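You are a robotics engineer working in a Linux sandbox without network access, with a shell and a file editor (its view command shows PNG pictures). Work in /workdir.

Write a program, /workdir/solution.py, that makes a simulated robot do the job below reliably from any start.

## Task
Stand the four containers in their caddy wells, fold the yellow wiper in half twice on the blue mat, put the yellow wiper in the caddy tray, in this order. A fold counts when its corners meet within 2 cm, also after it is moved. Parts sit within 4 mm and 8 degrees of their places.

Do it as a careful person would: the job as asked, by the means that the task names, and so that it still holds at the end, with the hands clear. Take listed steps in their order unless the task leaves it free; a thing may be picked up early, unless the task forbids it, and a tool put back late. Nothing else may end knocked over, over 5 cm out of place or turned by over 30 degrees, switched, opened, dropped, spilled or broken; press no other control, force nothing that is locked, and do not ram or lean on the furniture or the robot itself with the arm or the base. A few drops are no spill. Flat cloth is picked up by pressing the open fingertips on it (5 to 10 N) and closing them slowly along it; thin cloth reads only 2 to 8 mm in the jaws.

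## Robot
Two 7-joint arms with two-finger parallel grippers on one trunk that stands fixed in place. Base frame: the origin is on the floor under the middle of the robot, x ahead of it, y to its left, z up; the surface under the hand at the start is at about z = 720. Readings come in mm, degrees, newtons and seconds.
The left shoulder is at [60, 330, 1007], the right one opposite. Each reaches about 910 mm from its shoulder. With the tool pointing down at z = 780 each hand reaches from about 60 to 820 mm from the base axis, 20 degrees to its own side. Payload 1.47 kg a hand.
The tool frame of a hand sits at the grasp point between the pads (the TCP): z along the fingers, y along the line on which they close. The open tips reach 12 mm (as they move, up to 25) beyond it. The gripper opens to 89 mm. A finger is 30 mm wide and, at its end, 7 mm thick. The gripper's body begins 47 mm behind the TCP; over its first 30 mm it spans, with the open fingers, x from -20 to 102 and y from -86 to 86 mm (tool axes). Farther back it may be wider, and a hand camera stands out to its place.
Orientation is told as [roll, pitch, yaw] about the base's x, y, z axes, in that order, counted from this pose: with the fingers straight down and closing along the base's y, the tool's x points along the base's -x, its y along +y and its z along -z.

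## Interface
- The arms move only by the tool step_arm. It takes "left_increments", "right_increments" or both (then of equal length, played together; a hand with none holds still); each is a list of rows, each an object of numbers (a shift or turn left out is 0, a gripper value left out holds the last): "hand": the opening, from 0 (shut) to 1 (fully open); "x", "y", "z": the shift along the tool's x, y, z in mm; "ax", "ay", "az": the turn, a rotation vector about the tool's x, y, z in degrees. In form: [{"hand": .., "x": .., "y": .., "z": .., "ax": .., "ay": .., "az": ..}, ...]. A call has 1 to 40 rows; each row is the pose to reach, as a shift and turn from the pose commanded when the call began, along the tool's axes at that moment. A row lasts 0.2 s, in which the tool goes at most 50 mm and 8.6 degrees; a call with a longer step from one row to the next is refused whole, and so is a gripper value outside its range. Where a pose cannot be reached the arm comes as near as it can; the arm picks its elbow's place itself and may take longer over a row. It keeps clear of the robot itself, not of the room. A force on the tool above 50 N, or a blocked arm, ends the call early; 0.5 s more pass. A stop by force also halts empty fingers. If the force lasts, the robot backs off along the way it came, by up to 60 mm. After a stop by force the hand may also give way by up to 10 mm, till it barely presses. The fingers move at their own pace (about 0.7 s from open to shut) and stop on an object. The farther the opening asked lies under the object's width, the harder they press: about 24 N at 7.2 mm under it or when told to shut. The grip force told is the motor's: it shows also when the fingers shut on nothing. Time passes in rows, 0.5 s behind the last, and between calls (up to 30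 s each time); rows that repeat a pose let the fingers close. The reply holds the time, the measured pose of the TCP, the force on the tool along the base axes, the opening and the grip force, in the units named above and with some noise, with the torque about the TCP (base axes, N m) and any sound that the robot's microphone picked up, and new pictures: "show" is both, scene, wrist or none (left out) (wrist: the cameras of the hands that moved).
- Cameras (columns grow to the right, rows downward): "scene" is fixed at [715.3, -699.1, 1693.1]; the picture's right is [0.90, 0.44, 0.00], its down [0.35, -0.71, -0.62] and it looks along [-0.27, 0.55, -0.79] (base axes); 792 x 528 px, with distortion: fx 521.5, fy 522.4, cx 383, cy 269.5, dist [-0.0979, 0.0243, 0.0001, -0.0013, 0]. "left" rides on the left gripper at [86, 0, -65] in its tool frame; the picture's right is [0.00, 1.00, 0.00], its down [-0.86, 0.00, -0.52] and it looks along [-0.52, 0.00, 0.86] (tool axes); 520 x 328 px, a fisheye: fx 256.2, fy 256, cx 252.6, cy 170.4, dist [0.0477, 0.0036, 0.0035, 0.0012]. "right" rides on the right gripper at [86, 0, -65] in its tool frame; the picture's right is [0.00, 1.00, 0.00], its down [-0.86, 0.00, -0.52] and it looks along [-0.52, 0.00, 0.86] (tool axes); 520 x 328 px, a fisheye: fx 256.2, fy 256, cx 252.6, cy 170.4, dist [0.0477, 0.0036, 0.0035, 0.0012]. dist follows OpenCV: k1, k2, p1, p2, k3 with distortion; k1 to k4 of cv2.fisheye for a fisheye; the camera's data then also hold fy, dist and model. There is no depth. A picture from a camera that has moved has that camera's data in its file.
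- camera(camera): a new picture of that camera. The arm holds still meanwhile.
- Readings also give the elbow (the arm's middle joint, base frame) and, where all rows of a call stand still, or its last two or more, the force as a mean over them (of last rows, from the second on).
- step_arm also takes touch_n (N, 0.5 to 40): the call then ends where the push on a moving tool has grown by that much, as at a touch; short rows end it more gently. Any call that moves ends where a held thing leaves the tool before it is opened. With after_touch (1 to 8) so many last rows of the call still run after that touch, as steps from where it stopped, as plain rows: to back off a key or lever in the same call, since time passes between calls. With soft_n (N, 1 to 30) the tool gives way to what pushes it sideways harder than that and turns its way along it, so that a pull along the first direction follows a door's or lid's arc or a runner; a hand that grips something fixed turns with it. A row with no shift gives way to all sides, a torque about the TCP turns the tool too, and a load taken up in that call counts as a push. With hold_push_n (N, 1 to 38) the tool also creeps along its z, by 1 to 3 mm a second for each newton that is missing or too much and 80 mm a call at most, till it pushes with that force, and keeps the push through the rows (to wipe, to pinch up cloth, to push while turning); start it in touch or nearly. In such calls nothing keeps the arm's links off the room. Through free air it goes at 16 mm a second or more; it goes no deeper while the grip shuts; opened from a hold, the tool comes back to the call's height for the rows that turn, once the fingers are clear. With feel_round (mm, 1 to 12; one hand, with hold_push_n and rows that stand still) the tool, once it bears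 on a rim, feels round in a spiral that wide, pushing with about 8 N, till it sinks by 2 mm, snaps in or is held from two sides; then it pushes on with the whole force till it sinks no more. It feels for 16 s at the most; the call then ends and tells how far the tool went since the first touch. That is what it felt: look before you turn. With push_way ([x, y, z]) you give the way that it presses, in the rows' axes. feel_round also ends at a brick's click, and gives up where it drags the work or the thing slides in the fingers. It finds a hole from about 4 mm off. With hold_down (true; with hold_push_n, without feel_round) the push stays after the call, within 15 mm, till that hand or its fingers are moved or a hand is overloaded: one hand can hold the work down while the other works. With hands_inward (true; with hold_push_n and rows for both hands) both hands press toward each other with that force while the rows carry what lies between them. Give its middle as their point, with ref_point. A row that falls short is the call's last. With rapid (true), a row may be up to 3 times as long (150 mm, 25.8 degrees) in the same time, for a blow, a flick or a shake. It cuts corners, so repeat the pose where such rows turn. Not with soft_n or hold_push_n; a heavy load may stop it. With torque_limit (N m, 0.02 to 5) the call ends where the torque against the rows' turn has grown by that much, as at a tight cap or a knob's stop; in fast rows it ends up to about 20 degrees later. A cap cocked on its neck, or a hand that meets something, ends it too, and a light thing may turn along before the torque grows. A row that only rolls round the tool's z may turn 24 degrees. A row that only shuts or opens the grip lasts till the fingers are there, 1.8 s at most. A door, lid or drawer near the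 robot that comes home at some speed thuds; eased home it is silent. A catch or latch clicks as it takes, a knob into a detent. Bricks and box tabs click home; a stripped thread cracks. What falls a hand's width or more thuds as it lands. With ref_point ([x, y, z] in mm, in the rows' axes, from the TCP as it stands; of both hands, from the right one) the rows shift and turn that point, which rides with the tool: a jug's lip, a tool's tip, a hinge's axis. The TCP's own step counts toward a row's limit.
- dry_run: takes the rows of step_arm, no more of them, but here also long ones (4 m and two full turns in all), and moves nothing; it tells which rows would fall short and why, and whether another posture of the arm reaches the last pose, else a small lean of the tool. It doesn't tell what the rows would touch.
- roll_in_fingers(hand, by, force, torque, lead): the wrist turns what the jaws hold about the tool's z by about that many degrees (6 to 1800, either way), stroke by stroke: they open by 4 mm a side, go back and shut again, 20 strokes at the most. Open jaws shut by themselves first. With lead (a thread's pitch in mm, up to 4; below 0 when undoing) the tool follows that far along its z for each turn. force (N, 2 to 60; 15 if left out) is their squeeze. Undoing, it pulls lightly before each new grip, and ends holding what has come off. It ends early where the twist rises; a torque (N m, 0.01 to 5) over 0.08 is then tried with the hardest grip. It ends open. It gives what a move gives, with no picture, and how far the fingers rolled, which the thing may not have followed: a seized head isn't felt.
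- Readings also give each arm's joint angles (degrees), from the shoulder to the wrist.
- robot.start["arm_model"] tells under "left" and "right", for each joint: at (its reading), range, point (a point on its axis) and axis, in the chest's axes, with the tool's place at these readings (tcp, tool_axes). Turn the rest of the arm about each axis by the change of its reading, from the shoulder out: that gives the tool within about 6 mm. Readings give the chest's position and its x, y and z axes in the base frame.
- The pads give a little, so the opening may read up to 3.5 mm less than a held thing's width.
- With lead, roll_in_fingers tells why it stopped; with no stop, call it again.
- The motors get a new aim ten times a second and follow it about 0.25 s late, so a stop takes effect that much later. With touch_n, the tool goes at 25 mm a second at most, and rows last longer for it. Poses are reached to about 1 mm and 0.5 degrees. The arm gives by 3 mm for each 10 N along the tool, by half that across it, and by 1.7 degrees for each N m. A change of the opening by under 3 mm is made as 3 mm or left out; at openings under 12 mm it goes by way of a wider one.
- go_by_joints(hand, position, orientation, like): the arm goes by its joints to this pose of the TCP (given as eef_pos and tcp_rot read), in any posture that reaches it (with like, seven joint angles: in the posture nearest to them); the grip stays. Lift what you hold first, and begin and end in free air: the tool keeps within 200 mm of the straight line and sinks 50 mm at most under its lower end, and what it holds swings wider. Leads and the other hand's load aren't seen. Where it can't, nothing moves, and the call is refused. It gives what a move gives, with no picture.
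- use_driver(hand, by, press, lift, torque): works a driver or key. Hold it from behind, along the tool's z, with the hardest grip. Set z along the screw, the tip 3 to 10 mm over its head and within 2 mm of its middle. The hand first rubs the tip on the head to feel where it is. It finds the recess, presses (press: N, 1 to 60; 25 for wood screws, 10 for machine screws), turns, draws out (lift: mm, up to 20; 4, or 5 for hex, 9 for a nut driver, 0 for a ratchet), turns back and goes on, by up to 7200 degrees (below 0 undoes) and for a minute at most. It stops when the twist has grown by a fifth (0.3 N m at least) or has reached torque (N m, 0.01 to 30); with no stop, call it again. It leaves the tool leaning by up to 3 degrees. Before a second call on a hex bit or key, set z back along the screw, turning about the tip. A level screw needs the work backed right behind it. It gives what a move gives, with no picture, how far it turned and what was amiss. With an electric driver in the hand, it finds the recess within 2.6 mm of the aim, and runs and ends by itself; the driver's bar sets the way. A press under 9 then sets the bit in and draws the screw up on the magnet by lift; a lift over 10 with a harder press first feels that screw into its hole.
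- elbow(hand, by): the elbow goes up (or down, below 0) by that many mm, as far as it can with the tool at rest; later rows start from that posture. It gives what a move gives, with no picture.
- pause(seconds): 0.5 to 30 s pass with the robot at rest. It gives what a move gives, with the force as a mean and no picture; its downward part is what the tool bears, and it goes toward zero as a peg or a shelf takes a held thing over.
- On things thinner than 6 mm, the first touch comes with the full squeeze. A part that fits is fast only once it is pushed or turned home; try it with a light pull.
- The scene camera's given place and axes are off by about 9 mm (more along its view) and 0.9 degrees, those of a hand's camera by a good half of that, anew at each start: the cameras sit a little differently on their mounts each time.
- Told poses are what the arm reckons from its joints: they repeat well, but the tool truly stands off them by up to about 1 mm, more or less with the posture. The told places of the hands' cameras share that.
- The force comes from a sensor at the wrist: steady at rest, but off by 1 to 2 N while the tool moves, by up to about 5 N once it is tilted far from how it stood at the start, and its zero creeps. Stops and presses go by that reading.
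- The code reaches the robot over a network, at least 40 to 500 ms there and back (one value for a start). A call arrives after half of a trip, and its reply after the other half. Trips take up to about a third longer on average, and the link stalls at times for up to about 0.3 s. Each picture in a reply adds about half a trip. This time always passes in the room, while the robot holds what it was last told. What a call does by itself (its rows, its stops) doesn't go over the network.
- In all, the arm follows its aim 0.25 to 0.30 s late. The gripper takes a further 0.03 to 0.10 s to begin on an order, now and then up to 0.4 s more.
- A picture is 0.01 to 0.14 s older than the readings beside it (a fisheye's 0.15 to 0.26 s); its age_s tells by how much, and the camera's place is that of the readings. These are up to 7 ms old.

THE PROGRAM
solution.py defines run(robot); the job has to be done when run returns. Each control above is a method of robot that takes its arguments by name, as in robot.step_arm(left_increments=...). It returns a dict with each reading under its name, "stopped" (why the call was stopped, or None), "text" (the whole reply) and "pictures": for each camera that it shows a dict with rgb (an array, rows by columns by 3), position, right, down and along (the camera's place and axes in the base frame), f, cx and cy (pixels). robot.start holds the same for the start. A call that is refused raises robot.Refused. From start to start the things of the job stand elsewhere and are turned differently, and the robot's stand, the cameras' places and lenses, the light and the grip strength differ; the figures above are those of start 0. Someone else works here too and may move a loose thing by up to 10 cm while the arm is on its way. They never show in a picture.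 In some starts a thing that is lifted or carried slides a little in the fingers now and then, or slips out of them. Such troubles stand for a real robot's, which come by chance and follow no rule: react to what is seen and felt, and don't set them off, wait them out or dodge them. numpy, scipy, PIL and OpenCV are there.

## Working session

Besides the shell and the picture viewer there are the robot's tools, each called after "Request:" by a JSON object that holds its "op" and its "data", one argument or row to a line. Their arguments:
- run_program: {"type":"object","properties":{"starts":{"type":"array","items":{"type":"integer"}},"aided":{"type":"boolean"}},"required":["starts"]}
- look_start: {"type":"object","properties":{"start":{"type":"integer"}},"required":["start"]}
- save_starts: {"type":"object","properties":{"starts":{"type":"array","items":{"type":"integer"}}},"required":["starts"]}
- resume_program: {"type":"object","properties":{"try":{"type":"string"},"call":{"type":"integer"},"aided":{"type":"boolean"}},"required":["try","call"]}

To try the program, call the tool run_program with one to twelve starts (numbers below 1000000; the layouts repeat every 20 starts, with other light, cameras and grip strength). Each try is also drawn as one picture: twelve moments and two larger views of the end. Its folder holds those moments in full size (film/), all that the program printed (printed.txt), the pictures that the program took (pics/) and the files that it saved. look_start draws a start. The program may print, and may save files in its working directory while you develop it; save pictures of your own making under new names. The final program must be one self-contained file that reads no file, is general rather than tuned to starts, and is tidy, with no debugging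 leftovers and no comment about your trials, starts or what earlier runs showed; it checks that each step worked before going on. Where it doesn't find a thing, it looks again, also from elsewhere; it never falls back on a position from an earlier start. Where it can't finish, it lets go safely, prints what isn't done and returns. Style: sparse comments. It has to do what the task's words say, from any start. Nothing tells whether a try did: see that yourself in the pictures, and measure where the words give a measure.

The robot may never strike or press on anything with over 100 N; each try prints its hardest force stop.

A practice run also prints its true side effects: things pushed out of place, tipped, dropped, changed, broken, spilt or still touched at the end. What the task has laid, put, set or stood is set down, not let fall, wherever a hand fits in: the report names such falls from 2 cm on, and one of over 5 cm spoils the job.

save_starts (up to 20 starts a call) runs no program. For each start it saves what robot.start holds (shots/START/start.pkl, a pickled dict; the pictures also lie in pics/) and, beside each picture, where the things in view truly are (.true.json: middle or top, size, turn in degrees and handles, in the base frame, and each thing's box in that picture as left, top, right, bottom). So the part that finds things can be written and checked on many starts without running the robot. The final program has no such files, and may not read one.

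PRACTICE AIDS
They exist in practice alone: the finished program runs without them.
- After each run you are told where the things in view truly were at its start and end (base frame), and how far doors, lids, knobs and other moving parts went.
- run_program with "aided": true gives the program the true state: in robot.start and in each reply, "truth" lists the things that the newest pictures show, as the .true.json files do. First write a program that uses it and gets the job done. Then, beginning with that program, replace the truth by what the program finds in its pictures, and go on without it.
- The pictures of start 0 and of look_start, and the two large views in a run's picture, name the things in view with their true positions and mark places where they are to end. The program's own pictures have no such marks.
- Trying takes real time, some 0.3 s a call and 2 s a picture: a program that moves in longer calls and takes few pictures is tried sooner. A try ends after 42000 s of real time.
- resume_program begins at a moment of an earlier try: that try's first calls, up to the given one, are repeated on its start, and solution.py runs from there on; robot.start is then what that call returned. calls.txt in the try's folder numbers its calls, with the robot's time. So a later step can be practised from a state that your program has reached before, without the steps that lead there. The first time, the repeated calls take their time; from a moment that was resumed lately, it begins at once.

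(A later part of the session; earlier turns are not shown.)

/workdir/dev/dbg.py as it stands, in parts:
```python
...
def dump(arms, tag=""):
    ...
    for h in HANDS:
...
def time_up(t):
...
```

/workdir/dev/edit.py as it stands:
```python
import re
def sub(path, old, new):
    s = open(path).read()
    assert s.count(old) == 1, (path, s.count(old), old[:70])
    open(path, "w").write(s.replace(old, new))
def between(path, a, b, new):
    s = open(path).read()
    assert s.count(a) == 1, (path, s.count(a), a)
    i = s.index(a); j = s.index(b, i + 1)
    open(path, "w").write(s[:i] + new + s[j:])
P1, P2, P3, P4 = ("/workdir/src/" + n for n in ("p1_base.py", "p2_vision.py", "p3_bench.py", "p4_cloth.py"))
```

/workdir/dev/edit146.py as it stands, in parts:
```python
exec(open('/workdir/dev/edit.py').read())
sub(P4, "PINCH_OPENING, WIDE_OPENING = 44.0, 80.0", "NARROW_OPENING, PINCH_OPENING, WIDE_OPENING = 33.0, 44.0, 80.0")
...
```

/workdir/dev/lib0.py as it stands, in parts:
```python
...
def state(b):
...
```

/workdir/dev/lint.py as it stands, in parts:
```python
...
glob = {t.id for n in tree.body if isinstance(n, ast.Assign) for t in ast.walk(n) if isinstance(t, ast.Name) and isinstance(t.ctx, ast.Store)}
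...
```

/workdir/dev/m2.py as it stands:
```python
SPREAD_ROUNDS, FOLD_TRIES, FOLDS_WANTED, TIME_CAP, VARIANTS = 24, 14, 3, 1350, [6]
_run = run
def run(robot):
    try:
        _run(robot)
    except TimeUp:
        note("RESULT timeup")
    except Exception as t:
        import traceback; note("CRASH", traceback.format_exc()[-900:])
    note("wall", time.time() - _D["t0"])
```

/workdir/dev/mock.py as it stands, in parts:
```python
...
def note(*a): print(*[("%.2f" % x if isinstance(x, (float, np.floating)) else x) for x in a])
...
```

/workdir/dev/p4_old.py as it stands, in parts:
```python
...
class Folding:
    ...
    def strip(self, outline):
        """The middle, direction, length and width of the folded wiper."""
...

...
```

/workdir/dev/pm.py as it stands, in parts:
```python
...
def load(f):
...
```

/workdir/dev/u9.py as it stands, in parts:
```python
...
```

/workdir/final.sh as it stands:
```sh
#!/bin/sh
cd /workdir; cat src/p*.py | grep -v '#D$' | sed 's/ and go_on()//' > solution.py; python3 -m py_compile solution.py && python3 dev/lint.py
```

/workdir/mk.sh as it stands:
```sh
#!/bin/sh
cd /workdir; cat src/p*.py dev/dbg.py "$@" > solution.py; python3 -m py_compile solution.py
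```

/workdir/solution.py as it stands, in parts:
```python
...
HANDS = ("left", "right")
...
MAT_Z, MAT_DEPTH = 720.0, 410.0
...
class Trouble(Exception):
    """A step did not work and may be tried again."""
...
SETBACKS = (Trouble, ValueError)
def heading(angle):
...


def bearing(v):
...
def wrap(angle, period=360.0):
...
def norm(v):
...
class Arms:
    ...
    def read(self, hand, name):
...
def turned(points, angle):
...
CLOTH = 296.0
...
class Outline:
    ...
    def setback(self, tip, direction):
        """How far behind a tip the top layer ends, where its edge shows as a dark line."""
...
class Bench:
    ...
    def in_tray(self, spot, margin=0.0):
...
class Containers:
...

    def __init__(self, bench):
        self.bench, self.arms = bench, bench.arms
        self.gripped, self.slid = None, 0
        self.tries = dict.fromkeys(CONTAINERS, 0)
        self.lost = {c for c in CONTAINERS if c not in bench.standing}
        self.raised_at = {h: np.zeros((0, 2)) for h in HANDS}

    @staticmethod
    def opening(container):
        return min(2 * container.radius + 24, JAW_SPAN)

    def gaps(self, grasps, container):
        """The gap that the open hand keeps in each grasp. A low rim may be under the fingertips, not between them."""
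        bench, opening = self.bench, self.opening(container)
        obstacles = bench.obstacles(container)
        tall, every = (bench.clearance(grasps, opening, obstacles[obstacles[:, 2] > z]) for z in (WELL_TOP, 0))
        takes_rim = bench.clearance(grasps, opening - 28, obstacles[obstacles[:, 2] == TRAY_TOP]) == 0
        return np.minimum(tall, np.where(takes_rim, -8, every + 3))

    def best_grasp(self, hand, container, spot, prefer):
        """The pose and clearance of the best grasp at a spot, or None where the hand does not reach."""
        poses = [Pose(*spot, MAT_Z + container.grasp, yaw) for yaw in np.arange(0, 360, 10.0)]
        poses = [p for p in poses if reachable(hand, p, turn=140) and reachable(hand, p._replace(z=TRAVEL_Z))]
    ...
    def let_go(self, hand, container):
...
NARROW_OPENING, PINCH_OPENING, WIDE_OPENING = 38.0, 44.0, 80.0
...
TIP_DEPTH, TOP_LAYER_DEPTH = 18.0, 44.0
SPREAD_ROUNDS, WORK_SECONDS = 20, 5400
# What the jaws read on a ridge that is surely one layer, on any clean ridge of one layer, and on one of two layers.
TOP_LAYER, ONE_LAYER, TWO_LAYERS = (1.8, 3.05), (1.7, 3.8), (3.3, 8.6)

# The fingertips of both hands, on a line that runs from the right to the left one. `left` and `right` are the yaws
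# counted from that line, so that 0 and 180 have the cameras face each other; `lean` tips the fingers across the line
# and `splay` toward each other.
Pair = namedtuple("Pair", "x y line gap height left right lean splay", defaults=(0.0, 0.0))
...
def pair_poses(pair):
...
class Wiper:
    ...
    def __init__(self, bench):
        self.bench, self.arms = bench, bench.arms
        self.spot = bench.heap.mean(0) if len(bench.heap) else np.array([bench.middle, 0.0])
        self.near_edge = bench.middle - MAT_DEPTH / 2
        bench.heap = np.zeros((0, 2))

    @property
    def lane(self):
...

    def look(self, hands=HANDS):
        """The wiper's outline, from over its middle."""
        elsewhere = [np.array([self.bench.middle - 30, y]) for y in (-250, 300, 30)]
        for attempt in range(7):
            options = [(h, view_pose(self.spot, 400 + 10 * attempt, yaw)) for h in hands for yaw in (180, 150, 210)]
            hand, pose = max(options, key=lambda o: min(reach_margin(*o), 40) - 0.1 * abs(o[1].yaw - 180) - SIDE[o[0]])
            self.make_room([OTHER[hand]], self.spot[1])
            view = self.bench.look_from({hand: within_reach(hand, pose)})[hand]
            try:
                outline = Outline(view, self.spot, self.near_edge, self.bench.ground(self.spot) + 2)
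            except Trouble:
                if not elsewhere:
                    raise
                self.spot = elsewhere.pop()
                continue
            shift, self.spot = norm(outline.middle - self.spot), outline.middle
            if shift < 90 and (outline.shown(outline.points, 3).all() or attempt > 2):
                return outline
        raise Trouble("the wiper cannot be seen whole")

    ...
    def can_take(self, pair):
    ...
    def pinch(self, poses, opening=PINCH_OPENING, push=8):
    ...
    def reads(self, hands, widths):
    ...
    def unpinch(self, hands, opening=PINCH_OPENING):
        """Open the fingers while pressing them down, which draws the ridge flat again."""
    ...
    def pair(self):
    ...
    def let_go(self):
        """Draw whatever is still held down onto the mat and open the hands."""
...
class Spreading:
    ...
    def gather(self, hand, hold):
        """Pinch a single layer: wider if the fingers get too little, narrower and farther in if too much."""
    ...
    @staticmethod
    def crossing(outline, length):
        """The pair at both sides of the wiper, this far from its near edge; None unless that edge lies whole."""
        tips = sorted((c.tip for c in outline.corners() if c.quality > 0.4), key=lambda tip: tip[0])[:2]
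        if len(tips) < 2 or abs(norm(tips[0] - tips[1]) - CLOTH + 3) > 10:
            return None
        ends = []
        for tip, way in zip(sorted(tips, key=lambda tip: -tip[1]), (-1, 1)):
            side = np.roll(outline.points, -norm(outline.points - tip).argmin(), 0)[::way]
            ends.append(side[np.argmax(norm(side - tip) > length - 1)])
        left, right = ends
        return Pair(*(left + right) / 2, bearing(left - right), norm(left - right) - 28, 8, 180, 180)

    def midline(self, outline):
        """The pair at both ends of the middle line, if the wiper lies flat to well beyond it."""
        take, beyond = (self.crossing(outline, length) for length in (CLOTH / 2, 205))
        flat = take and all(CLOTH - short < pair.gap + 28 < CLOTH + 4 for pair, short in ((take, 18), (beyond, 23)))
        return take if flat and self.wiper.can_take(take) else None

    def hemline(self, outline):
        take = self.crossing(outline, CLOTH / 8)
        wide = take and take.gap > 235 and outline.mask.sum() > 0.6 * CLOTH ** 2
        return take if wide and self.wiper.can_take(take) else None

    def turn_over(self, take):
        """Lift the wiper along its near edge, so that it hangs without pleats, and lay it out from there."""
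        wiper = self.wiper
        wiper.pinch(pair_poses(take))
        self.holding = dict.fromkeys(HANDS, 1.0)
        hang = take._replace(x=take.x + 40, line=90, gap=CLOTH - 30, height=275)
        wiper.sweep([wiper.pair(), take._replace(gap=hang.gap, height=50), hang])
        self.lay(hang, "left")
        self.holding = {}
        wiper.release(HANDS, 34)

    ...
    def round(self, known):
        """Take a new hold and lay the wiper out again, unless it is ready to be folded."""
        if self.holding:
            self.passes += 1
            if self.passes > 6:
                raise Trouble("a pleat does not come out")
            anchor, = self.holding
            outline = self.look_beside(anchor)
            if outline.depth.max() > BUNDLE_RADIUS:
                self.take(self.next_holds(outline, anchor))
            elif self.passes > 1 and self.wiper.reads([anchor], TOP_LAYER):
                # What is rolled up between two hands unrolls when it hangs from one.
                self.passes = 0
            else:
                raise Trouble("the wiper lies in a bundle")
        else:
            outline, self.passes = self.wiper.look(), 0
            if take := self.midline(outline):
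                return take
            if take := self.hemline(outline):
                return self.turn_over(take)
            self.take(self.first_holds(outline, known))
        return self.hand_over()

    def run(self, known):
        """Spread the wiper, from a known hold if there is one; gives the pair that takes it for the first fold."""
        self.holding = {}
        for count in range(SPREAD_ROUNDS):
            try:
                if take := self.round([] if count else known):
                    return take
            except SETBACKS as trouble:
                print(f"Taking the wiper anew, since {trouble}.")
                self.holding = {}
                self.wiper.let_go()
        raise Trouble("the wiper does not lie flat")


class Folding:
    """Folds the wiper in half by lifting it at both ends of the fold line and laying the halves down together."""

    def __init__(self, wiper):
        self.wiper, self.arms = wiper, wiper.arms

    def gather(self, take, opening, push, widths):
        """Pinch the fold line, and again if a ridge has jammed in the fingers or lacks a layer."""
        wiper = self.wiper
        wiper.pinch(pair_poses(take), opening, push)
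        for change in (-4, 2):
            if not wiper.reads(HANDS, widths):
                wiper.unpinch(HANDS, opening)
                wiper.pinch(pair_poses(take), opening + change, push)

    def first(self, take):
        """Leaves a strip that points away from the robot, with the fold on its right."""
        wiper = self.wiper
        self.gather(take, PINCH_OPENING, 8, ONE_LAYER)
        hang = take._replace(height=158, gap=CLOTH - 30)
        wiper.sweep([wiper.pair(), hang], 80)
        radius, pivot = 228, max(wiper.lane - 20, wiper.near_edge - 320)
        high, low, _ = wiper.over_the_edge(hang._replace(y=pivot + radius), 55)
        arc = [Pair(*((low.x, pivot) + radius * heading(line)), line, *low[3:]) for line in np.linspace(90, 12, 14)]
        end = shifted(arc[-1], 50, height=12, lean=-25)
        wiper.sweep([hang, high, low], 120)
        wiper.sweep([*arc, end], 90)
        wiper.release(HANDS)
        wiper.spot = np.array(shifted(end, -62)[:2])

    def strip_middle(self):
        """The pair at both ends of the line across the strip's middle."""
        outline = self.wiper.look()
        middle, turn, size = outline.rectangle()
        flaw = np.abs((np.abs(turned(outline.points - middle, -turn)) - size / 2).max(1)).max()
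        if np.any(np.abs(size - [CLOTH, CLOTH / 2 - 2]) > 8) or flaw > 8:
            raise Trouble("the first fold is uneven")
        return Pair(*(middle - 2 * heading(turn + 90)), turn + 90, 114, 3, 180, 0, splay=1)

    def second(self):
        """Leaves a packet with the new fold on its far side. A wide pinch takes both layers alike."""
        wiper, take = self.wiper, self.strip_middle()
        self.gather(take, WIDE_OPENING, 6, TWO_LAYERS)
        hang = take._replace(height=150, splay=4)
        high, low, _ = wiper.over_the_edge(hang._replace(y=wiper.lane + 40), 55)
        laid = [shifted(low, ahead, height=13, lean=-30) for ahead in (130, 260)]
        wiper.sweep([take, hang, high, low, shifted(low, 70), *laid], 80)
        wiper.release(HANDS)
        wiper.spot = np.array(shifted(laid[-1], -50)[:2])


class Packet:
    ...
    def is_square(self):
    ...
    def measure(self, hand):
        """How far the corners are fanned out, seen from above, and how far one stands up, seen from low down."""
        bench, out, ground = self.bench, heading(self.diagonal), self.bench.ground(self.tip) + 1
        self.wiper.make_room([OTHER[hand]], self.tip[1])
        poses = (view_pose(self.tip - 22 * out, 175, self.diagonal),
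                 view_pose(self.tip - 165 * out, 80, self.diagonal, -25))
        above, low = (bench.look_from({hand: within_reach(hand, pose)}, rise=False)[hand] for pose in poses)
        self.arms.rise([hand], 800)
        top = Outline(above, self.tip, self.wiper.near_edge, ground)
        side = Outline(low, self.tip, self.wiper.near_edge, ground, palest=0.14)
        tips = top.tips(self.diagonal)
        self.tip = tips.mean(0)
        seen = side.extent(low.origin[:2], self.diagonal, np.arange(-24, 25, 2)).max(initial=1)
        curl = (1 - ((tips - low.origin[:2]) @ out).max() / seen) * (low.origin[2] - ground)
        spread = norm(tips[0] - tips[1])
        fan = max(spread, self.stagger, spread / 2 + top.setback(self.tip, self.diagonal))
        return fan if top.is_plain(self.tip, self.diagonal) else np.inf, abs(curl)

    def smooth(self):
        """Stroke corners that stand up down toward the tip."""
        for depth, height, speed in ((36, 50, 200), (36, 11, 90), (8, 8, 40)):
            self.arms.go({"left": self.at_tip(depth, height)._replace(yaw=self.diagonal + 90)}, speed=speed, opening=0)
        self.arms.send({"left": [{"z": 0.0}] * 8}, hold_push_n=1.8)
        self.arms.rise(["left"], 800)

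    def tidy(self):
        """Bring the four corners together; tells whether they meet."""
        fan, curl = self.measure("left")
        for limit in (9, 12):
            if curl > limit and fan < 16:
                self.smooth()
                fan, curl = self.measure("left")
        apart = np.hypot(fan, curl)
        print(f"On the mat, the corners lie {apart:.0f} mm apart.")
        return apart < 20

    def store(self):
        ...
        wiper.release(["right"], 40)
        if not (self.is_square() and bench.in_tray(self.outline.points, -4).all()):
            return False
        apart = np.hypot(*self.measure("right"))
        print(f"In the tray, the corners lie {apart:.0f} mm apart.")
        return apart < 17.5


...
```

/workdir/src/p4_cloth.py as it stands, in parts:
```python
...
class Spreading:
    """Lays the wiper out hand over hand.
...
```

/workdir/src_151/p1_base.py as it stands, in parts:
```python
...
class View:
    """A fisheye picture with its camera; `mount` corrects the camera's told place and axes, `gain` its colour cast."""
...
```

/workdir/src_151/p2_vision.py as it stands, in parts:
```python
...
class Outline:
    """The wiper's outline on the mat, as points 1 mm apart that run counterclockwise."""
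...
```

```bash
cd /workdir; python3 dev/u9.py | cut -c1-118 | head -40
```

```text
138/33 m2 5.7,3.6   dx [-30,-31,33,33]    dy [-1,0,1,2]       a [39,40,0,40]     rect [599.8 161.3  12.3]
142/51 m2 5.2,6.0   dx [-34,-35,33,34]    dy [6,6,-2,-2]      a [29,30,0,23]     rect [400.9  38.1  12.2]
146/59 m2 4.0,4.8   dx [-39,-39,34,33]    dy [9,9,-7,-7]      a [30,30,0,26]     rect [398.6  37.4  11.8]
137/22 m2 11.9,3.6  dx [-38,-30,39,35]    dy [-9,-9,-2,-4]    a [99,27,0,90]     rect [502.  62.  12.]
137/22 m2 4.0,4.0   dx [-34,-36,34,34]    dy [6,5,-1,-2]      a [26,25,0,23]     rect [503.2  62.   12.5]
137/28 m1 4.3,3.6   dx [-31,-30,34,38]    dy [-1,-2,-1,-3]    a [21,20,0,20]     rect [399.8  86.3  12.2]
142/51 m1 6.5,3.6   dx [-33,-30,37,39]    dy [-3,-3,0,0]      a [21,19,0,21]     rect [402.1  35.3  11.3]
146/56 m1 3.8,4.8   dx [-29,-27,29,30]    dy [-1,-2,-3,-4]    a [23,18,0,8]      rect [401.2  85.3  11.3]
146/62 m1 6.4,3.5   dx [-36,-33,39,39]    dy [4,3,6,4]        a [18,17,0,18]     rect [499.3  61.7  12. ]
146/62 m2 4.8,4.0   dx [-44,-44,35,36]    dy [9,13,-3,-2]     a [28,14,0,-1]     rect [503.3  62.7  11.7]
146/58 m1 7.2,4.2   dx [-30,-27,30,32]    dy [1,0,1,0]        a [18,14,0,15]     rect [403.3  36.4  12.3]
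137/23 m2 9.5,3.6   dx [-41,-41,42,46]    dy [9,10,9,8]       a [14,14,0,23]     rect [450.8  34.7  12.7]
138/20 m2 6.0,4.3   dx [-41,-38,36,48]    dy [12,10,1,6]      a [20,11,0,16]     rect [450.5 163.4  11.9]
138/36 m2 4.8,3.7   dx [-44,-32,36,37]    dy [3,0,-1,1]       a [28,11,0,8]      rect [400.4  84.4  12.7]
146/59 m2 4.8,5.5   dx [-40,-41,33,31]    dy [4,8,-2,-1]      a [7,8,0,1]        rect [399.1  36.6  11.7]
146/61 m2 3.9,4.4   dx [-31,-31,41,46]    dy [1,1,5,8]        a [6,6,0,19]       rect [399.4  37.4  12.3]
146/60 m2 6.7,4.5   dx [-26,-27,38,42]    dy [-4,-3,-10,-7]   a [7,5,0,6]        rect [451.7  85.8  12.4]
142/41 m1 5.0,4.3   dx [-32,-33,38,39]    dy [2,1,0,2]        a [4,5,0,12]       rect [398.8  38.4  11.9]
138/27 m1 8.4,3.6   dx [-33,-32,36,39]    dy [1,0,2,-1]       a [11,4,0,16]      rect [450.2  36.2  12.2]
138/39 m1 8.0,3.8   dx [-33,-32,35,37]    dy [0,1,2,1]        a [9,4,0,16]       rect [397.5  37.5  11.9]
138/34 m2 7.9,8.4   dx [-37,-32,33,32]    dy [3,3,4,1]        a [34,4,0,5]       rect [400.7 139.5  12.6]
142/42 m2 4.4,6.4   dx [-40,-35,35,34]    dy [4,3,0,-1]       a [23,4,0,5]       rect [501.4  59.   12.4]
138/27 m2 5.7,4.0   dx [-33,-31,31,32]    dy [0,0,0,-1]       a [5,4,0,3]        rect [449.1  37.4  12.1]
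137/25 m1 7.0,3.5   dx [-33,-32,37,36]    dy [0,1,1,0]        a [6,4,0,11]       rect [450.8  36.4  11.9]
142/45 m2 5.3,4.1   dx [-40,-37,36,54]    dy [8,6,4,11]       a [17,3,0,15]      rect [449.8  38.5  12.2]
137/37 m1 5.3,3.6   dx [-33,-28,36,42]    dy [-2,-4,4,3]      a [6,3,0,14]       rect [500.   61.6  12.4]
137/22 m2 5.6,4.3   dx [-31,-30,36,34]    dy [-1,-2,1,0]      a [5,3,0,2]        rect [506.   61.5  12.3]
138/20 m2 6.4,4.1   dx [-29,-29,34,34]    dy [0,0,1,1]        a [2,3,0,4]        rect [451.5 163.8  12.1]
142/48 m1 5.2,4.4   dx [-29,-28,37,49]    dy [-1,-3,1,4]      a [4,2,0,16]       rect [399.2  86.9  12. ]
138/39 m1 8.4,6.6   dx [-31,-31,38,38]    dy [2,2,2,2]        a [4,2,0,10]       rect [398.1  37.2  11.5]
137/31 m1 4.4,4.4   dx [-29,-28,38,41]    dy [-2,-3,6,4]      a [6,1,0,9]        rect [399.4  35.9  11.8]
142/46 m2 6.0,3.5   dx [-41,-38,36,40]    dy [7,6,3,5]        a [11,1,0,6]       rect [399.   37.4  11.8]
142/43 m2 5.6,4.1   dx [-33,-32,31,31]    dy [-1,0,-3,-3]     a [2,1,0,3]        rect [449.9  35.3  12.7]
138/34 m2 4.8,3.6   dx [-26,-25,37,37]    dy [-7,-8,-4,-3]    a [6,1,0,3]        rect [399.5 139.2  12.4]
138/34 m2 5.3,6.0   dx [-38,-34,36,36]    dy [2,2,2,2]        a [18,1,0,2]       rect [396.1 138.5  12.3]
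142/46 m2 5.2,3.5   dx [-29,-29,36,36]    dy [-3,-3,-2,-2]    a [3,1,0,3]        rect [398.3  36.5  12.3]
146/57 m2 7.1,5.4   dx [-29,-28,35,35]    dy [-2,-2,-2,-1]    a [1,1,0,5]        rect [498.2  59.5  12.2]
138/32 m2 4.8,4.0   dx [-33,-34,39,48]    dy [3,2,-2,7]       a [-2,0,0,6]       rect [551.2 110.9  12.2]
146/57 m1 5.1,3.7   dx [-34,-31,37,39]    dy [1,-1,-1,-1]     a [4,-1,0,13]      rect [502.1  61.2  11.8]
146/56 m1 8.3,4.8   dx [-33,-33,36,41]    dy [2,2,2,1]        a [6,-1,0,16]      rect [400.2  86.6  11.9]
```

```bash
cd /workdir; cat > /tmp/ed.py <<'E'
exec(open('/workdir/dev/edit.py').read())
sub(P4,"SPREAD_ROUNDS, WORK_SECONDS = 20, 5400\n","WORK_SECONDS = 6400\n")
sub(P4,"""        self.near_edge = bench.middle - MAT_DEPTH / 2
        bench.heap = np.zeros((0, 2))
""","""        self.near_edge = bench.middle - MAT_DEPTH / 2
        self.vain_searches = 0
        bench.heap = np.zeros((0, 2))
""")
sub(P4,'''    def look(self, hands=HANDS):
        """The wiper's outline, from over its middle."""
''','''    def worth_going_on(self):
        return self.arms.state["t"] < WORK_SECONDS and self.vain_searches < 3

    def look(self):
        """The wiper's outline, from over its middle."""
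''')
sub(P4,"for h in hands for yaw in (180, 150, 210)]","for h in HANDS for yaw in (180, 150, 210)]")
sub(P4,"""                if not elsewhere:
                    raise
                self.spot = elsewhere.pop()
                continue
            shift, self.spot = norm(outline.middle - self.spot), outline.middle
""","""                if not elsewhere:
                    self.vain_searches += 1
                    raise
                self.spot = elsewhere.pop()
                continue
            shift, self.spot, self.vain_searches = norm(outline.middle - self.spot), outline.middle, 0
""")
sub(P4,"def crossing(outline, length):","def crossing(outline, length, quality=0.4):")
sub(P4,"if c.quality > 0.4), key=lambda tip: tip[0])[:2]","if c.quality > quality), key=lambda tip: tip[0])[:2]")
between(P4,"    def midline(self, outline):","    def turn_over(",'''    def midline(self, outline):
        """The pair at both ends of the middle line, if the wiper lies flat to well beyond it."""
        hem, near, take, beyond = (self.crossing(outline, length) for length in (12, 110, CLOTH / 2, 205))
        if take: note("  midline?", self.crossing(outline, 1).gap + 28, take.gap + 28, beyond.gap + 28, np.array(take))  #D
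        if not (take and all(CLOTH - short < pair.gap + 28 < CLOTH + 4 for pair, short in ((take, 18), (beyond, 23)))):
            return None
        # Where the cloth lies sheared, the fold line is turned half way toward a right angle with its sides.
        shear = wrap(bearing(np.subtract(near[:2], hem[:2])) + 90 - take.line)
        take = take._replace(line=take.line + 0.5 * np.clip(shear, -3, 3) - 0.25)
        note("  shear", shear)  #D
        return take if self.wiper.can_take(take) else None

    def hemline(self, outline):
        take = self.crossing(outline, CLOTH / 8, 0.2)
        wide = take and take.gap > 235 and outline.mask.sum() > 0.6 * CLOTH ** 2
        return take if wide and self.wiper.can_take(take) else None

''')
sub(P4,"""            if take := self.midline(outline):
                return take
""","""            if take := self.midline(outline):
                self.wiper.pinch(pair_poses(take))
                if self.wiper.reads(HANDS, ONE_LAYER):
                    return take
                self.wiper.unpinch(HANDS)
                outline = self.wiper.look()
""")
between(P4,"    def run(self, known):","class Folding:",'''    def run(self, known):
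        """Spread the wiper, from a known hold if there is one, and pinch its middle line; gives that pair."""
        self.holding = {}
        while self.wiper.worth_going_on():
            note("ROUND", 0, "t", self.arms.state["t"], self.holding); time_up(self.arms.state["t"] + 150 * bool(known))  #D
            try:
                if take := self.round(known):
                    return take
            except SETBACKS as trouble:
                note("TROUBLE", str(trouble), self.arms.state["t"]); dump(self.arms)  #D
                print(f"Taking the wiper anew, since {trouble}.")
                self.holding = {}
                self.wiper.let_go()
            known = []
        raise Trouble("the wiper does not lie flat")


''')
between(P4,"    def gather(self, take, opening, push, widths):","        hang = take._replace(height=158",'''    def first(self, take):
        """Leaves a strip that points away from the robot, with the fold on its right."""
        wiper = self.wiper
''')
sub(P4,"return Pair(*(middle - 2 * heading(turn + 90)), turn + 90, 114, 3, 180, 0, splay=1)","return Pair(*(middle + turned((-2, -2), turn)), turn + 90, 114, 3, 180, 0, splay=1)")
sub(P4,'''    def second(self):
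        """Leaves a packet with the new fold on its far side. A wide pinch takes both layers alike."""
''','''    def gather(self, take):
        """Pinch widely, which takes both layers alike, and again if a ridge has jammed or lacks a layer."""
        wiper = self.wiper
        for attempt, opening in enumerate(WIDE_OPENING + np.array([0, -4, 2])):
            if attempt:
                wiper.unpinch(HANDS, WIDE_OPENING)
            wiper.pinch(pair_poses(take), opening, 6)
            if wiper.reads(["left"], OPEN_SIDE) and wiper.reads(["right"], FOLDED_SIDE):
                return

    def second(self):
        """Leaves a packet with the new fold on its far side."""
''')
sub(P4,"self.gather(take, WIDE_OPENING, 6, TWO_LAYERS)","self.gather(take)")
between(P4,"# What the jaws read on a ridge","\n# The fingertips of both",'''# What the jaws read on a ridge that is surely one layer, on any clean one of one layer, and at the sides of a strip.
TOP_LAYER, ONE_LAYER, OPEN_SIDE, FOLDED_SIDE = (1.8, 3.05), (1.7, 3.8), (4.35, 8.6), (3.3, 8.6)
''')
sub(P4,'''        apart = np.hypot(fan, curl)
        print(f"On the mat, the corners lie {apart:.0f} mm apart.")
        return apart < 20
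''','''        return self.meet("On the mat", fan, curl, 20)
''')
sub(P4,'''        if not (self.is_square() and bench.in_tray(self.outline.points, -4).all()):
            return False
        apart = np.hypot(*self.measure("right"))
        print(f"In the tray, the corners lie {apart:.0f} mm apart.")
        return apart < 17.5
''','''        inside = self.is_square() and bench.in_tray(self.outline.points, -4).all()
        return inside and self.meet("In the tray", *self.measure("right"), 17.5)
''')
sub(P4,'''    def smooth(self):
''','''    @staticmethod
    def meet(place, fan, curl, limit):
        apart = np.hypot(fan, curl)
        print(f"{place}, " + (f"the corners lie {apart:.0f} mm apart." if apart < np.inf else "a corner is turned in."))
        return apart < limit

    def smooth(self):
''')
sub(P4,"spread / 2 + top.setback(self.tip, self.diagonal))\n","spread / 2 + 1.15 * top.setback(self.tip, self.diagonal))\n")
E
python3 /tmp/ed.py && ./final.sh && grep -n "^def turned" -A4 solution.py; sed -i '1s/.*/FOLDS_WANTED, TIME_CAP, VARIANTS = 3, 1350, [6]/' dev/m2.py; ./mk.sh dev/m2.py; sed -n 60,100p dev/mock.py; python3 dev/mock.py "[(480,20)]" 3 | tail -25 | cut -c1-200
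```

```text
attrs never read set()
2083 lines; 0 over 120; longest 120
319:def turned(points, angle):
320-    return np.asarray(points) @ np.array([heading(angle), heading(angle + 90)])
321-
322-
323-def peak_offsets(profiles, offsets):
            r=f(self,*a); after(self,r,*a); return r
        setattr(cls,name,g)
    def a1(self,r,anchor):
        tip=fingertips(self.arms.pose(anchor))[:2]; s=SIDE[anchor]; c=tip+285*heading(180+50*s)
        st['poly']=[tip,c,c+200*heading(180+140*s)]
    def a2(self,end,*a):
        st['n']+=1
        k=st['n']-int(sys.argv[2])
        st['poly']=box((end.x-115,end.y),3,128,146) if k>0 else np.array([(-245,-147),(10,-120),(10,120),(-245,147)])+end[:2] if k==0 else box((end.x-100,end.y),20,80,120)
    wrapf(Spreading,'draw_aside',a1); wrapf(Spreading,'lay',a2)
    wrapf(Folding,'first',lambda self,r,*a: st.update(poly=box(self.wiper.spot,12,147,72)))
    wrapf(Folding,'second',lambda self,r,*a: st.update(poly=box(self.wiper.spot,0,73,73)))
    f=Wiper.__dict__.get('_od') or Wiper.draw; Wiper._od=f
    def dr(self,hand,poses,speed=80.):
        f(self,hand,poses,speed)
        if speed==40: st.update(poly=box(B.caddy[:2],-20,73,73))
    Wiper.draw=dr
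    print(fold_and_store(B), M.t)
  press {'left': (3.5, 746.9963446837534), 'right': (3.5, 746.9963446837534)}
     WARN [('hands', 6)] [[437, 143, 747, -78, -1, 0], [461, 30, 747, 102, -1, 0]] ['fold_and_store', 'g', 'second', 'gather']
     WARN [('hands', 6)] [[437, 143, 765, -78, -1, 0], [461, 30, 765, 102, -1, 0]] ['gather', 'unpinch', 'rise', 'move']
     WARN [('hands', 6)] [[437, 143, 790, -78, -1, 0], [461, 30, 790, 102, -1, 0]] ['gather', 'unpinch', 'rise', 'move']
     WARN [('hands', 6)] [[437, 143, 900, -78, -1, 0], [461, 30, 900, 102, -1, 0]] ['pinch', 'reach_down', 'rise', 'move']
     WARN [('hands', 6)] [[437, 143, 792, -78, -1, 0], [461, 30, 792, 102, -1, 0]] ['pinch', 'reach_down', 'go', 'move']
     WARN [('hands', 6)] [[437, 143, 747, -78, -1, 0], [461, 30, 747, 102, -1, 0]] ['pinch', 'reach_down', 'go', 'move']
     WARN [('hands', 6)] [[437, 143, 747, -78, -1, 0], [461, 30, 747, 102, -1, 0]] ['g', 'second', 'gather', 'pinch']
  press {'left': (9.0, 746.9963446837534), 'right': (3.5, 746.9963446837534)}
     WARN [('hands', 7)] [[372, 148, 754, -89, -4, -30], [372, 31, 754, 89, -4, 30]] ['fold_and_store', 'g', 'second', 'sweep']
  rect [439.9  90.1] -0.06 [147.5 147.5]
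  PACKET size [147.5 147.5] stagger 3.50 heel 2.87 diagonal 134.94 true None
  MEASURE v16 fan 2.84 curl 1.91 back 0 true None
  PLAIN 0.00 38.63
On the mat, the corners lie 4 mm apart.
  rect [440.6  89.4] 0.04 [145.5 147. ]
  PACKET size [145.5 147. ] stagger 2.50 heel 1.76 diagonal 135.04 true None
  press {'right': (3.5, 750.0)}
  rect [ 419.9 -289.9] -19.75 [146. 146.]
  PACKET size [146. 146.] stagger 2.50 heel 2.93 diagonal 115.25 true None
  MEASURE v21 fan 2.83 curl -2.02 back 0 true None
  PLAIN 0.00 11.57
In the tray, the corners lie 3 mm apart.
PASSED 1
True 446.9000000000004
```

```bash
cd /workdir; ./final.sh; cat > dev/v4.py <<'E'
exec(open('/workdir/dev/rp.py').read())
R=pickle.load(open('/tmp/folds.pkl','rb'))
def vload(d,n):
    f=glob.glob(d+'/v%03d_*.pkl'%n)[0]; p,m,t=pickle.load(open(f,'rb')); b=pickle.load(open(d+'/bench.pkl','rb')); h=f.split('_')[-1][:-4]
    return View(p,m,b[4][h] if len(b)>4 else 1.0),b[1]-205
class W:
    arms=bench=None
    can_take=staticmethod(lambda t:True)
rows=[]
for r in R:
    if max(map(float,r['w'][0].split(',')))>3.8 or abs(r['S'][0]-r['S'][1]).max()>30: continue
    F=r['flat'][:,:2]; v,near=vload(r['d'],r['vf']); O=Outline(v,F.mean(0),near)
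    t=Spreading(W).midline(O)
    if not t: continue
    dl=t.line-Spreading.crossing(O,CLOTH/2).line; S=r['S']; k=((S[0]-S[1])[0]+(S[3]-S[2])[0])/2
    rows.append((k,dl,k+5.2*dl,(S[0]-S[1])[1],(S[3]-S[2])[1]))
rows=np.array(sorted(rows)); print(rows.T); print(rows.mean(0),rows.std(0))
E
python3 dev/v4.py
```

```text
attrs never read set()
2083 lines; 0 over 120; longest 120
[[-4.3 -2.5 -2.1 -1.9 -1.6 -1.5 -1.1 -0.9 -0.8 -0.4 -0.4 -0.3 -0.3 -0.2  0.1  0.1  0.1  0.2  0.3  0.4  0.4  0.9  1.   1.8  1.9  2.   2.8  3.4  3.6  3.7  4.3  4.6  4.8  4.9  5.1  5.2  5.3  5.5  5.8
   5.9  6.   6.1  6.1  6.3  6.3  7.3  7.9  8.2 10.6 11.2 11.5 12.6 12.9]
 [ 1.2  0.8  0.5  0.2  0.2  0.5  0.7 -0.1  0.6  0.1  0.1  0.3  0.1  0.6 -0.3 -0.5 -0.4  0.8  0.3 -0.2 -0.1  0.4  0.2  0.1 -0.6 -0.3 -0.9  0.3 -0.6 -0.5 -0.3 -0.5 -0.1 -0.8 -0.4 -0.5 -0.5 -0.8 -0.3
  -0.5 -0.3 -0.5 -0.8 -0.7 -0.1 -1.  -1.  -0.9 -0.9 -1.3 -1.4 -1.2 -1.3]
 [ 2.2  1.6  0.6 -0.6 -0.5  1.1  2.4 -1.4  2.2 -0.1  0.2  1.3  0.1  2.8 -1.4 -2.6 -2.1  4.3  2.1 -0.4  0.   3.2  1.8  2.4 -1.2  0.6 -2.   5.1  0.7  0.9  2.7  1.9  4.4  0.6  3.   2.8  2.8  1.6  4.2
   3.5  4.2  3.3  1.8  2.5  5.7  2.   2.8  3.6  6.2  4.4  4.3  6.3  6. ]
 [ 1.3 -1.7 -6.   0.8 -1.3 -0.1 -0.1  0.8 -3.5 -3.5 -0.4  0.  -0.8 -2.5 -0.8 -0.5  0.6  1.2 -0.6 -1.6 -3.9  1.   1.  -0.8 -6.6 -0.8 -1.2 -0.8 -1.6  1.3 -2.6  1.1 -1.   2.5 -1.1 -1.  -1.1 -0.  -1.1
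  -5.9 -0.8 -2.  14.3 -1.7 -2.5 -1.4 -3.5 -0.4  0.4 -1.2 -1.2 -0.7 -1.3]
 [ 1.6  1.7  0.8  1.   1.   0.8 -0.4  0.6  0.8 -0.4  1.5  2.2  2.9  0.6  1.7  1.5  0.3  0.8 -1.6  0.4 -1.4  2.7  3.7 -1.1  4.8 -0.   3.  -5.8  2.1  4.3  4.8  4.1  3.1  0.6  6.   7.   2.8  3.9  2.6
   3.4  4.4  1.5  5.7  3.1  3.8  2.5 -9.   1.1 -1.6  5.9  3.7 -0.7 17.3]]
[ 3.2 -0.2  2.  -0.8  2. ] [4.1 0.6 2.2 2.8 3.4]
```

```bash
cd /workdir; diff final_151.py solution.py; cp solution.py final_158.py; rm -rf src_158; cp -r src src_158; df -h /workdir | tail -1
```

```text
1429,1431c1429,1431
< SPREAD_ROUNDS, WORK_SECONDS = 20, 5400
< # What the jaws read on a ridge that is surely one layer, on any clean ridge of one layer, and on one of two layers.
< TOP_LAYER, ONE_LAYER, TWO_LAYERS = (1.8, 3.05), (1.7, 3.8), (3.3, 8.6)
---
> WORK_SECONDS = 6400
> # What the jaws read on a ridge that is surely one layer, on any clean one of one layer, and at the sides of a strip.
> TOP_LAYER, ONE_LAYER, OPEN_SIDE, FOLDED_SIDE = (1.8, 3.05), (1.7, 3.8), (4.35, 8.6), (3.3, 8.6)
1484a1485
>         self.vain_searches = 0
1492c1493,1496
<     def look(self, hands=HANDS):
---
>     def worth_going_on(self):
>         return self.arms.state["t"] < WORK_SECONDS and self.vain_searches < 3
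> 
>     def look(self):
1496c1500
<             options = [(h, view_pose(self.spot, 400 + 10 * attempt, yaw)) for h in hands for yaw in (180, 150, 210)]
---
>             options = [(h, view_pose(self.spot, 400 + 10 * attempt, yaw)) for h in HANDS for yaw in (180, 150, 210)]
1503a1508
>                     self.vain_searches += 1
1507c1512
<             shift, self.spot = norm(outline.middle - self.spot), outline.middle
---
>             shift, self.spot, self.vain_searches = norm(outline.middle - self.spot), outline.middle, 0
1768,1770c1773,1778
<         clear = pair_poses(shifted(end, 24, gap=end.gap + 48, height=12))[hand]
<         self.arms.move({hand: within_reach(hand, clear)}, speed=40)
<         self.wiper.release([hand], 34)
---
>         clear = shifted(end, 24, gap=end.gap + 48, height=12)
>         self.arms.move({hand: within_reach(hand, pair_poses(clear)[hand])}, speed=40)
>         self.arms.grip([hand], 34)
>         # Taut cloth can stay hooked on a fingertip, and drops off as the hand rises toward the other one.
>         slack = clear._replace(gap=min(clear.gap, 450 - end.gap), height=156)
>         self.arms.move({hand: within_reach(hand, pair_poses(slack)[hand])}, rest=1)
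1792c1800
<     def crossing(outline, length):
---
>     def crossing(outline, length, quality=0.4):
1794c1802
<         tips = sorted((c.tip for c in outline.corners() if c.quality > 0.4), key=lambda tip: tip[0])[:2]
---
>         tips = sorted((c.tip for c in outline.corners() if c.quality > quality), key=lambda tip: tip[0])[:2]
1806,1808c1814,1820
<         take, beyond = (self.crossing(outline, length) for length in (CLOTH / 2, 205))
<         flat = take and all(CLOTH - short < pair.gap + 28 < CLOTH + 4 for pair, short in ((take, 18), (beyond, 23)))
<         return take if flat and self.wiper.can_take(take) else None
---
>         hem, near, take, beyond = (self.crossing(outline, length) for length in (12, 110, CLOTH / 2, 205))
>         if not (take and all(CLOTH - short < pair.gap + 28 < CLOTH + 4 for pair, short in ((take, 18), (beyond, 23)))):
>             return None
>         # Where the cloth lies sheared, the fold line is turned half way toward a right angle with its sides.
>         shear = wrap(bearing(np.subtract(near[:2], hem[:2])) + 90 - take.line)
>         take = take._replace(line=take.line + 0.5 * np.clip(shear, -3, 3) - 0.25)
>         return take if self.wiper.can_take(take) else None
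1811c1823
<         take = self.crossing(outline, CLOTH / 8)
---
>         take = self.crossing(outline, CLOTH / 8, 0.2)
1858c1870,1874
<                 return take
---
>                 self.wiper.pinch(pair_poses(take))
>                 if self.wiper.reads(HANDS, ONE_LAYER):
>                     return take
>                 self.wiper.unpinch(HANDS)
>                 outline = self.wiper.look()
1865c1881
<         """Spread the wiper, from a known hold if there is one; gives the pair that takes it for the first fold."""
---
>         """Spread the wiper, from a known hold if there is one, and pinch its middle line; gives that pair."""
1867c1883
<         for count in range(SPREAD_ROUNDS):
---
>         while self.wiper.worth_going_on():
1869c1885
<                 if take := self.round([] if count else known):
---
>                 if take := self.round(known):
1874a1891
>             known = []
1884,1892d1900
<     def gather(self, take, opening, push, widths):
<         """Pinch the fold line, and again if a ridge has jammed in the fingers or lacks a layer."""
<         wiper = self.wiper
<         wiper.pinch(pair_poses(take), opening, push)
<         for change in (-4, 2):
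<             if not wiper.reads(HANDS, widths):
<                 wiper.unpinch(HANDS, opening)
<                 wiper.pinch(pair_poses(take), opening + change, push)
< 
1896d1903
<         self.gather(take, PINCH_OPENING, 8, ONE_LAYER)
1915c1922,1932
<         return Pair(*(middle - 2 * heading(turn + 90)), turn + 90, 114, 3, 180, 0, splay=1)
---
>         return Pair(*(middle + turned((-2, -2), turn)), turn + 90, 114, 3, 180, 0, splay=1)
> 
>     def gather(self, take):
>         """Pinch widely, which takes both layers alike, and again if a ridge has jammed or lacks a layer."""
>         wiper = self.wiper
>         for attempt, opening in enumerate(WIDE_OPENING + np.array([0, -4, 2])):
>             if attempt:
>                 wiper.unpinch(HANDS, WIDE_OPENING)
>             wiper.pinch(pair_poses(take), opening, 6)
>             if wiper.reads(["left"], OPEN_SIDE) and wiper.reads(["right"], FOLDED_SIDE):
>                 return
1918c1935
<         """Leaves a packet with the new fold on its far side. A wide pinch takes both layers alike."""
---
>         """Leaves a packet with the new fold on its far side."""
1920c1937
<         self.gather(take, WIDE_OPENING, 6, TWO_LAYERS)
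---
>         self.gather(take)
1965c1982
<         fan = max(spread, self.stagger, spread / 2 + top.setback(self.tip, self.diagonal))
---
>         fan = max(spread, self.stagger, spread / 2 + 1.15 * top.setback(self.tip, self.diagonal))
1967a1985,1990
>     @staticmethod
>     def meet(place, fan, curl, limit):
>         apart = np.hypot(fan, curl)
>         print(f"{place}, " + (f"the corners lie {apart:.0f} mm apart." if apart < np.inf else "a corner is turned in."))
>         return apart < limit
> 
1982,1984c2005
<         apart = np.hypot(fan, curl)
<         print(f"On the mat, the corners lie {apart:.0f} mm apart.")
<         return apart < 20
---
>         return self.meet("On the mat", fan, curl, 20)
2005,2009c2026,2027
<         if not (self.is_square() and bench.in_tray(self.outline.points, -4).all()):
<             return False
<         apart = np.hypot(*self.measure("right"))
<         print(f"In the tray, the corners lie {apart:.0f} mm apart.")
<         return apart < 17.5
---
>         inside = self.is_square() and bench.in_tray(self.outline.points, -4).all()
>         return inside and self.meet("In the tray", *self.measure("right"), 17.5)
/dev/vda        252G   15G   67G  19% /
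```

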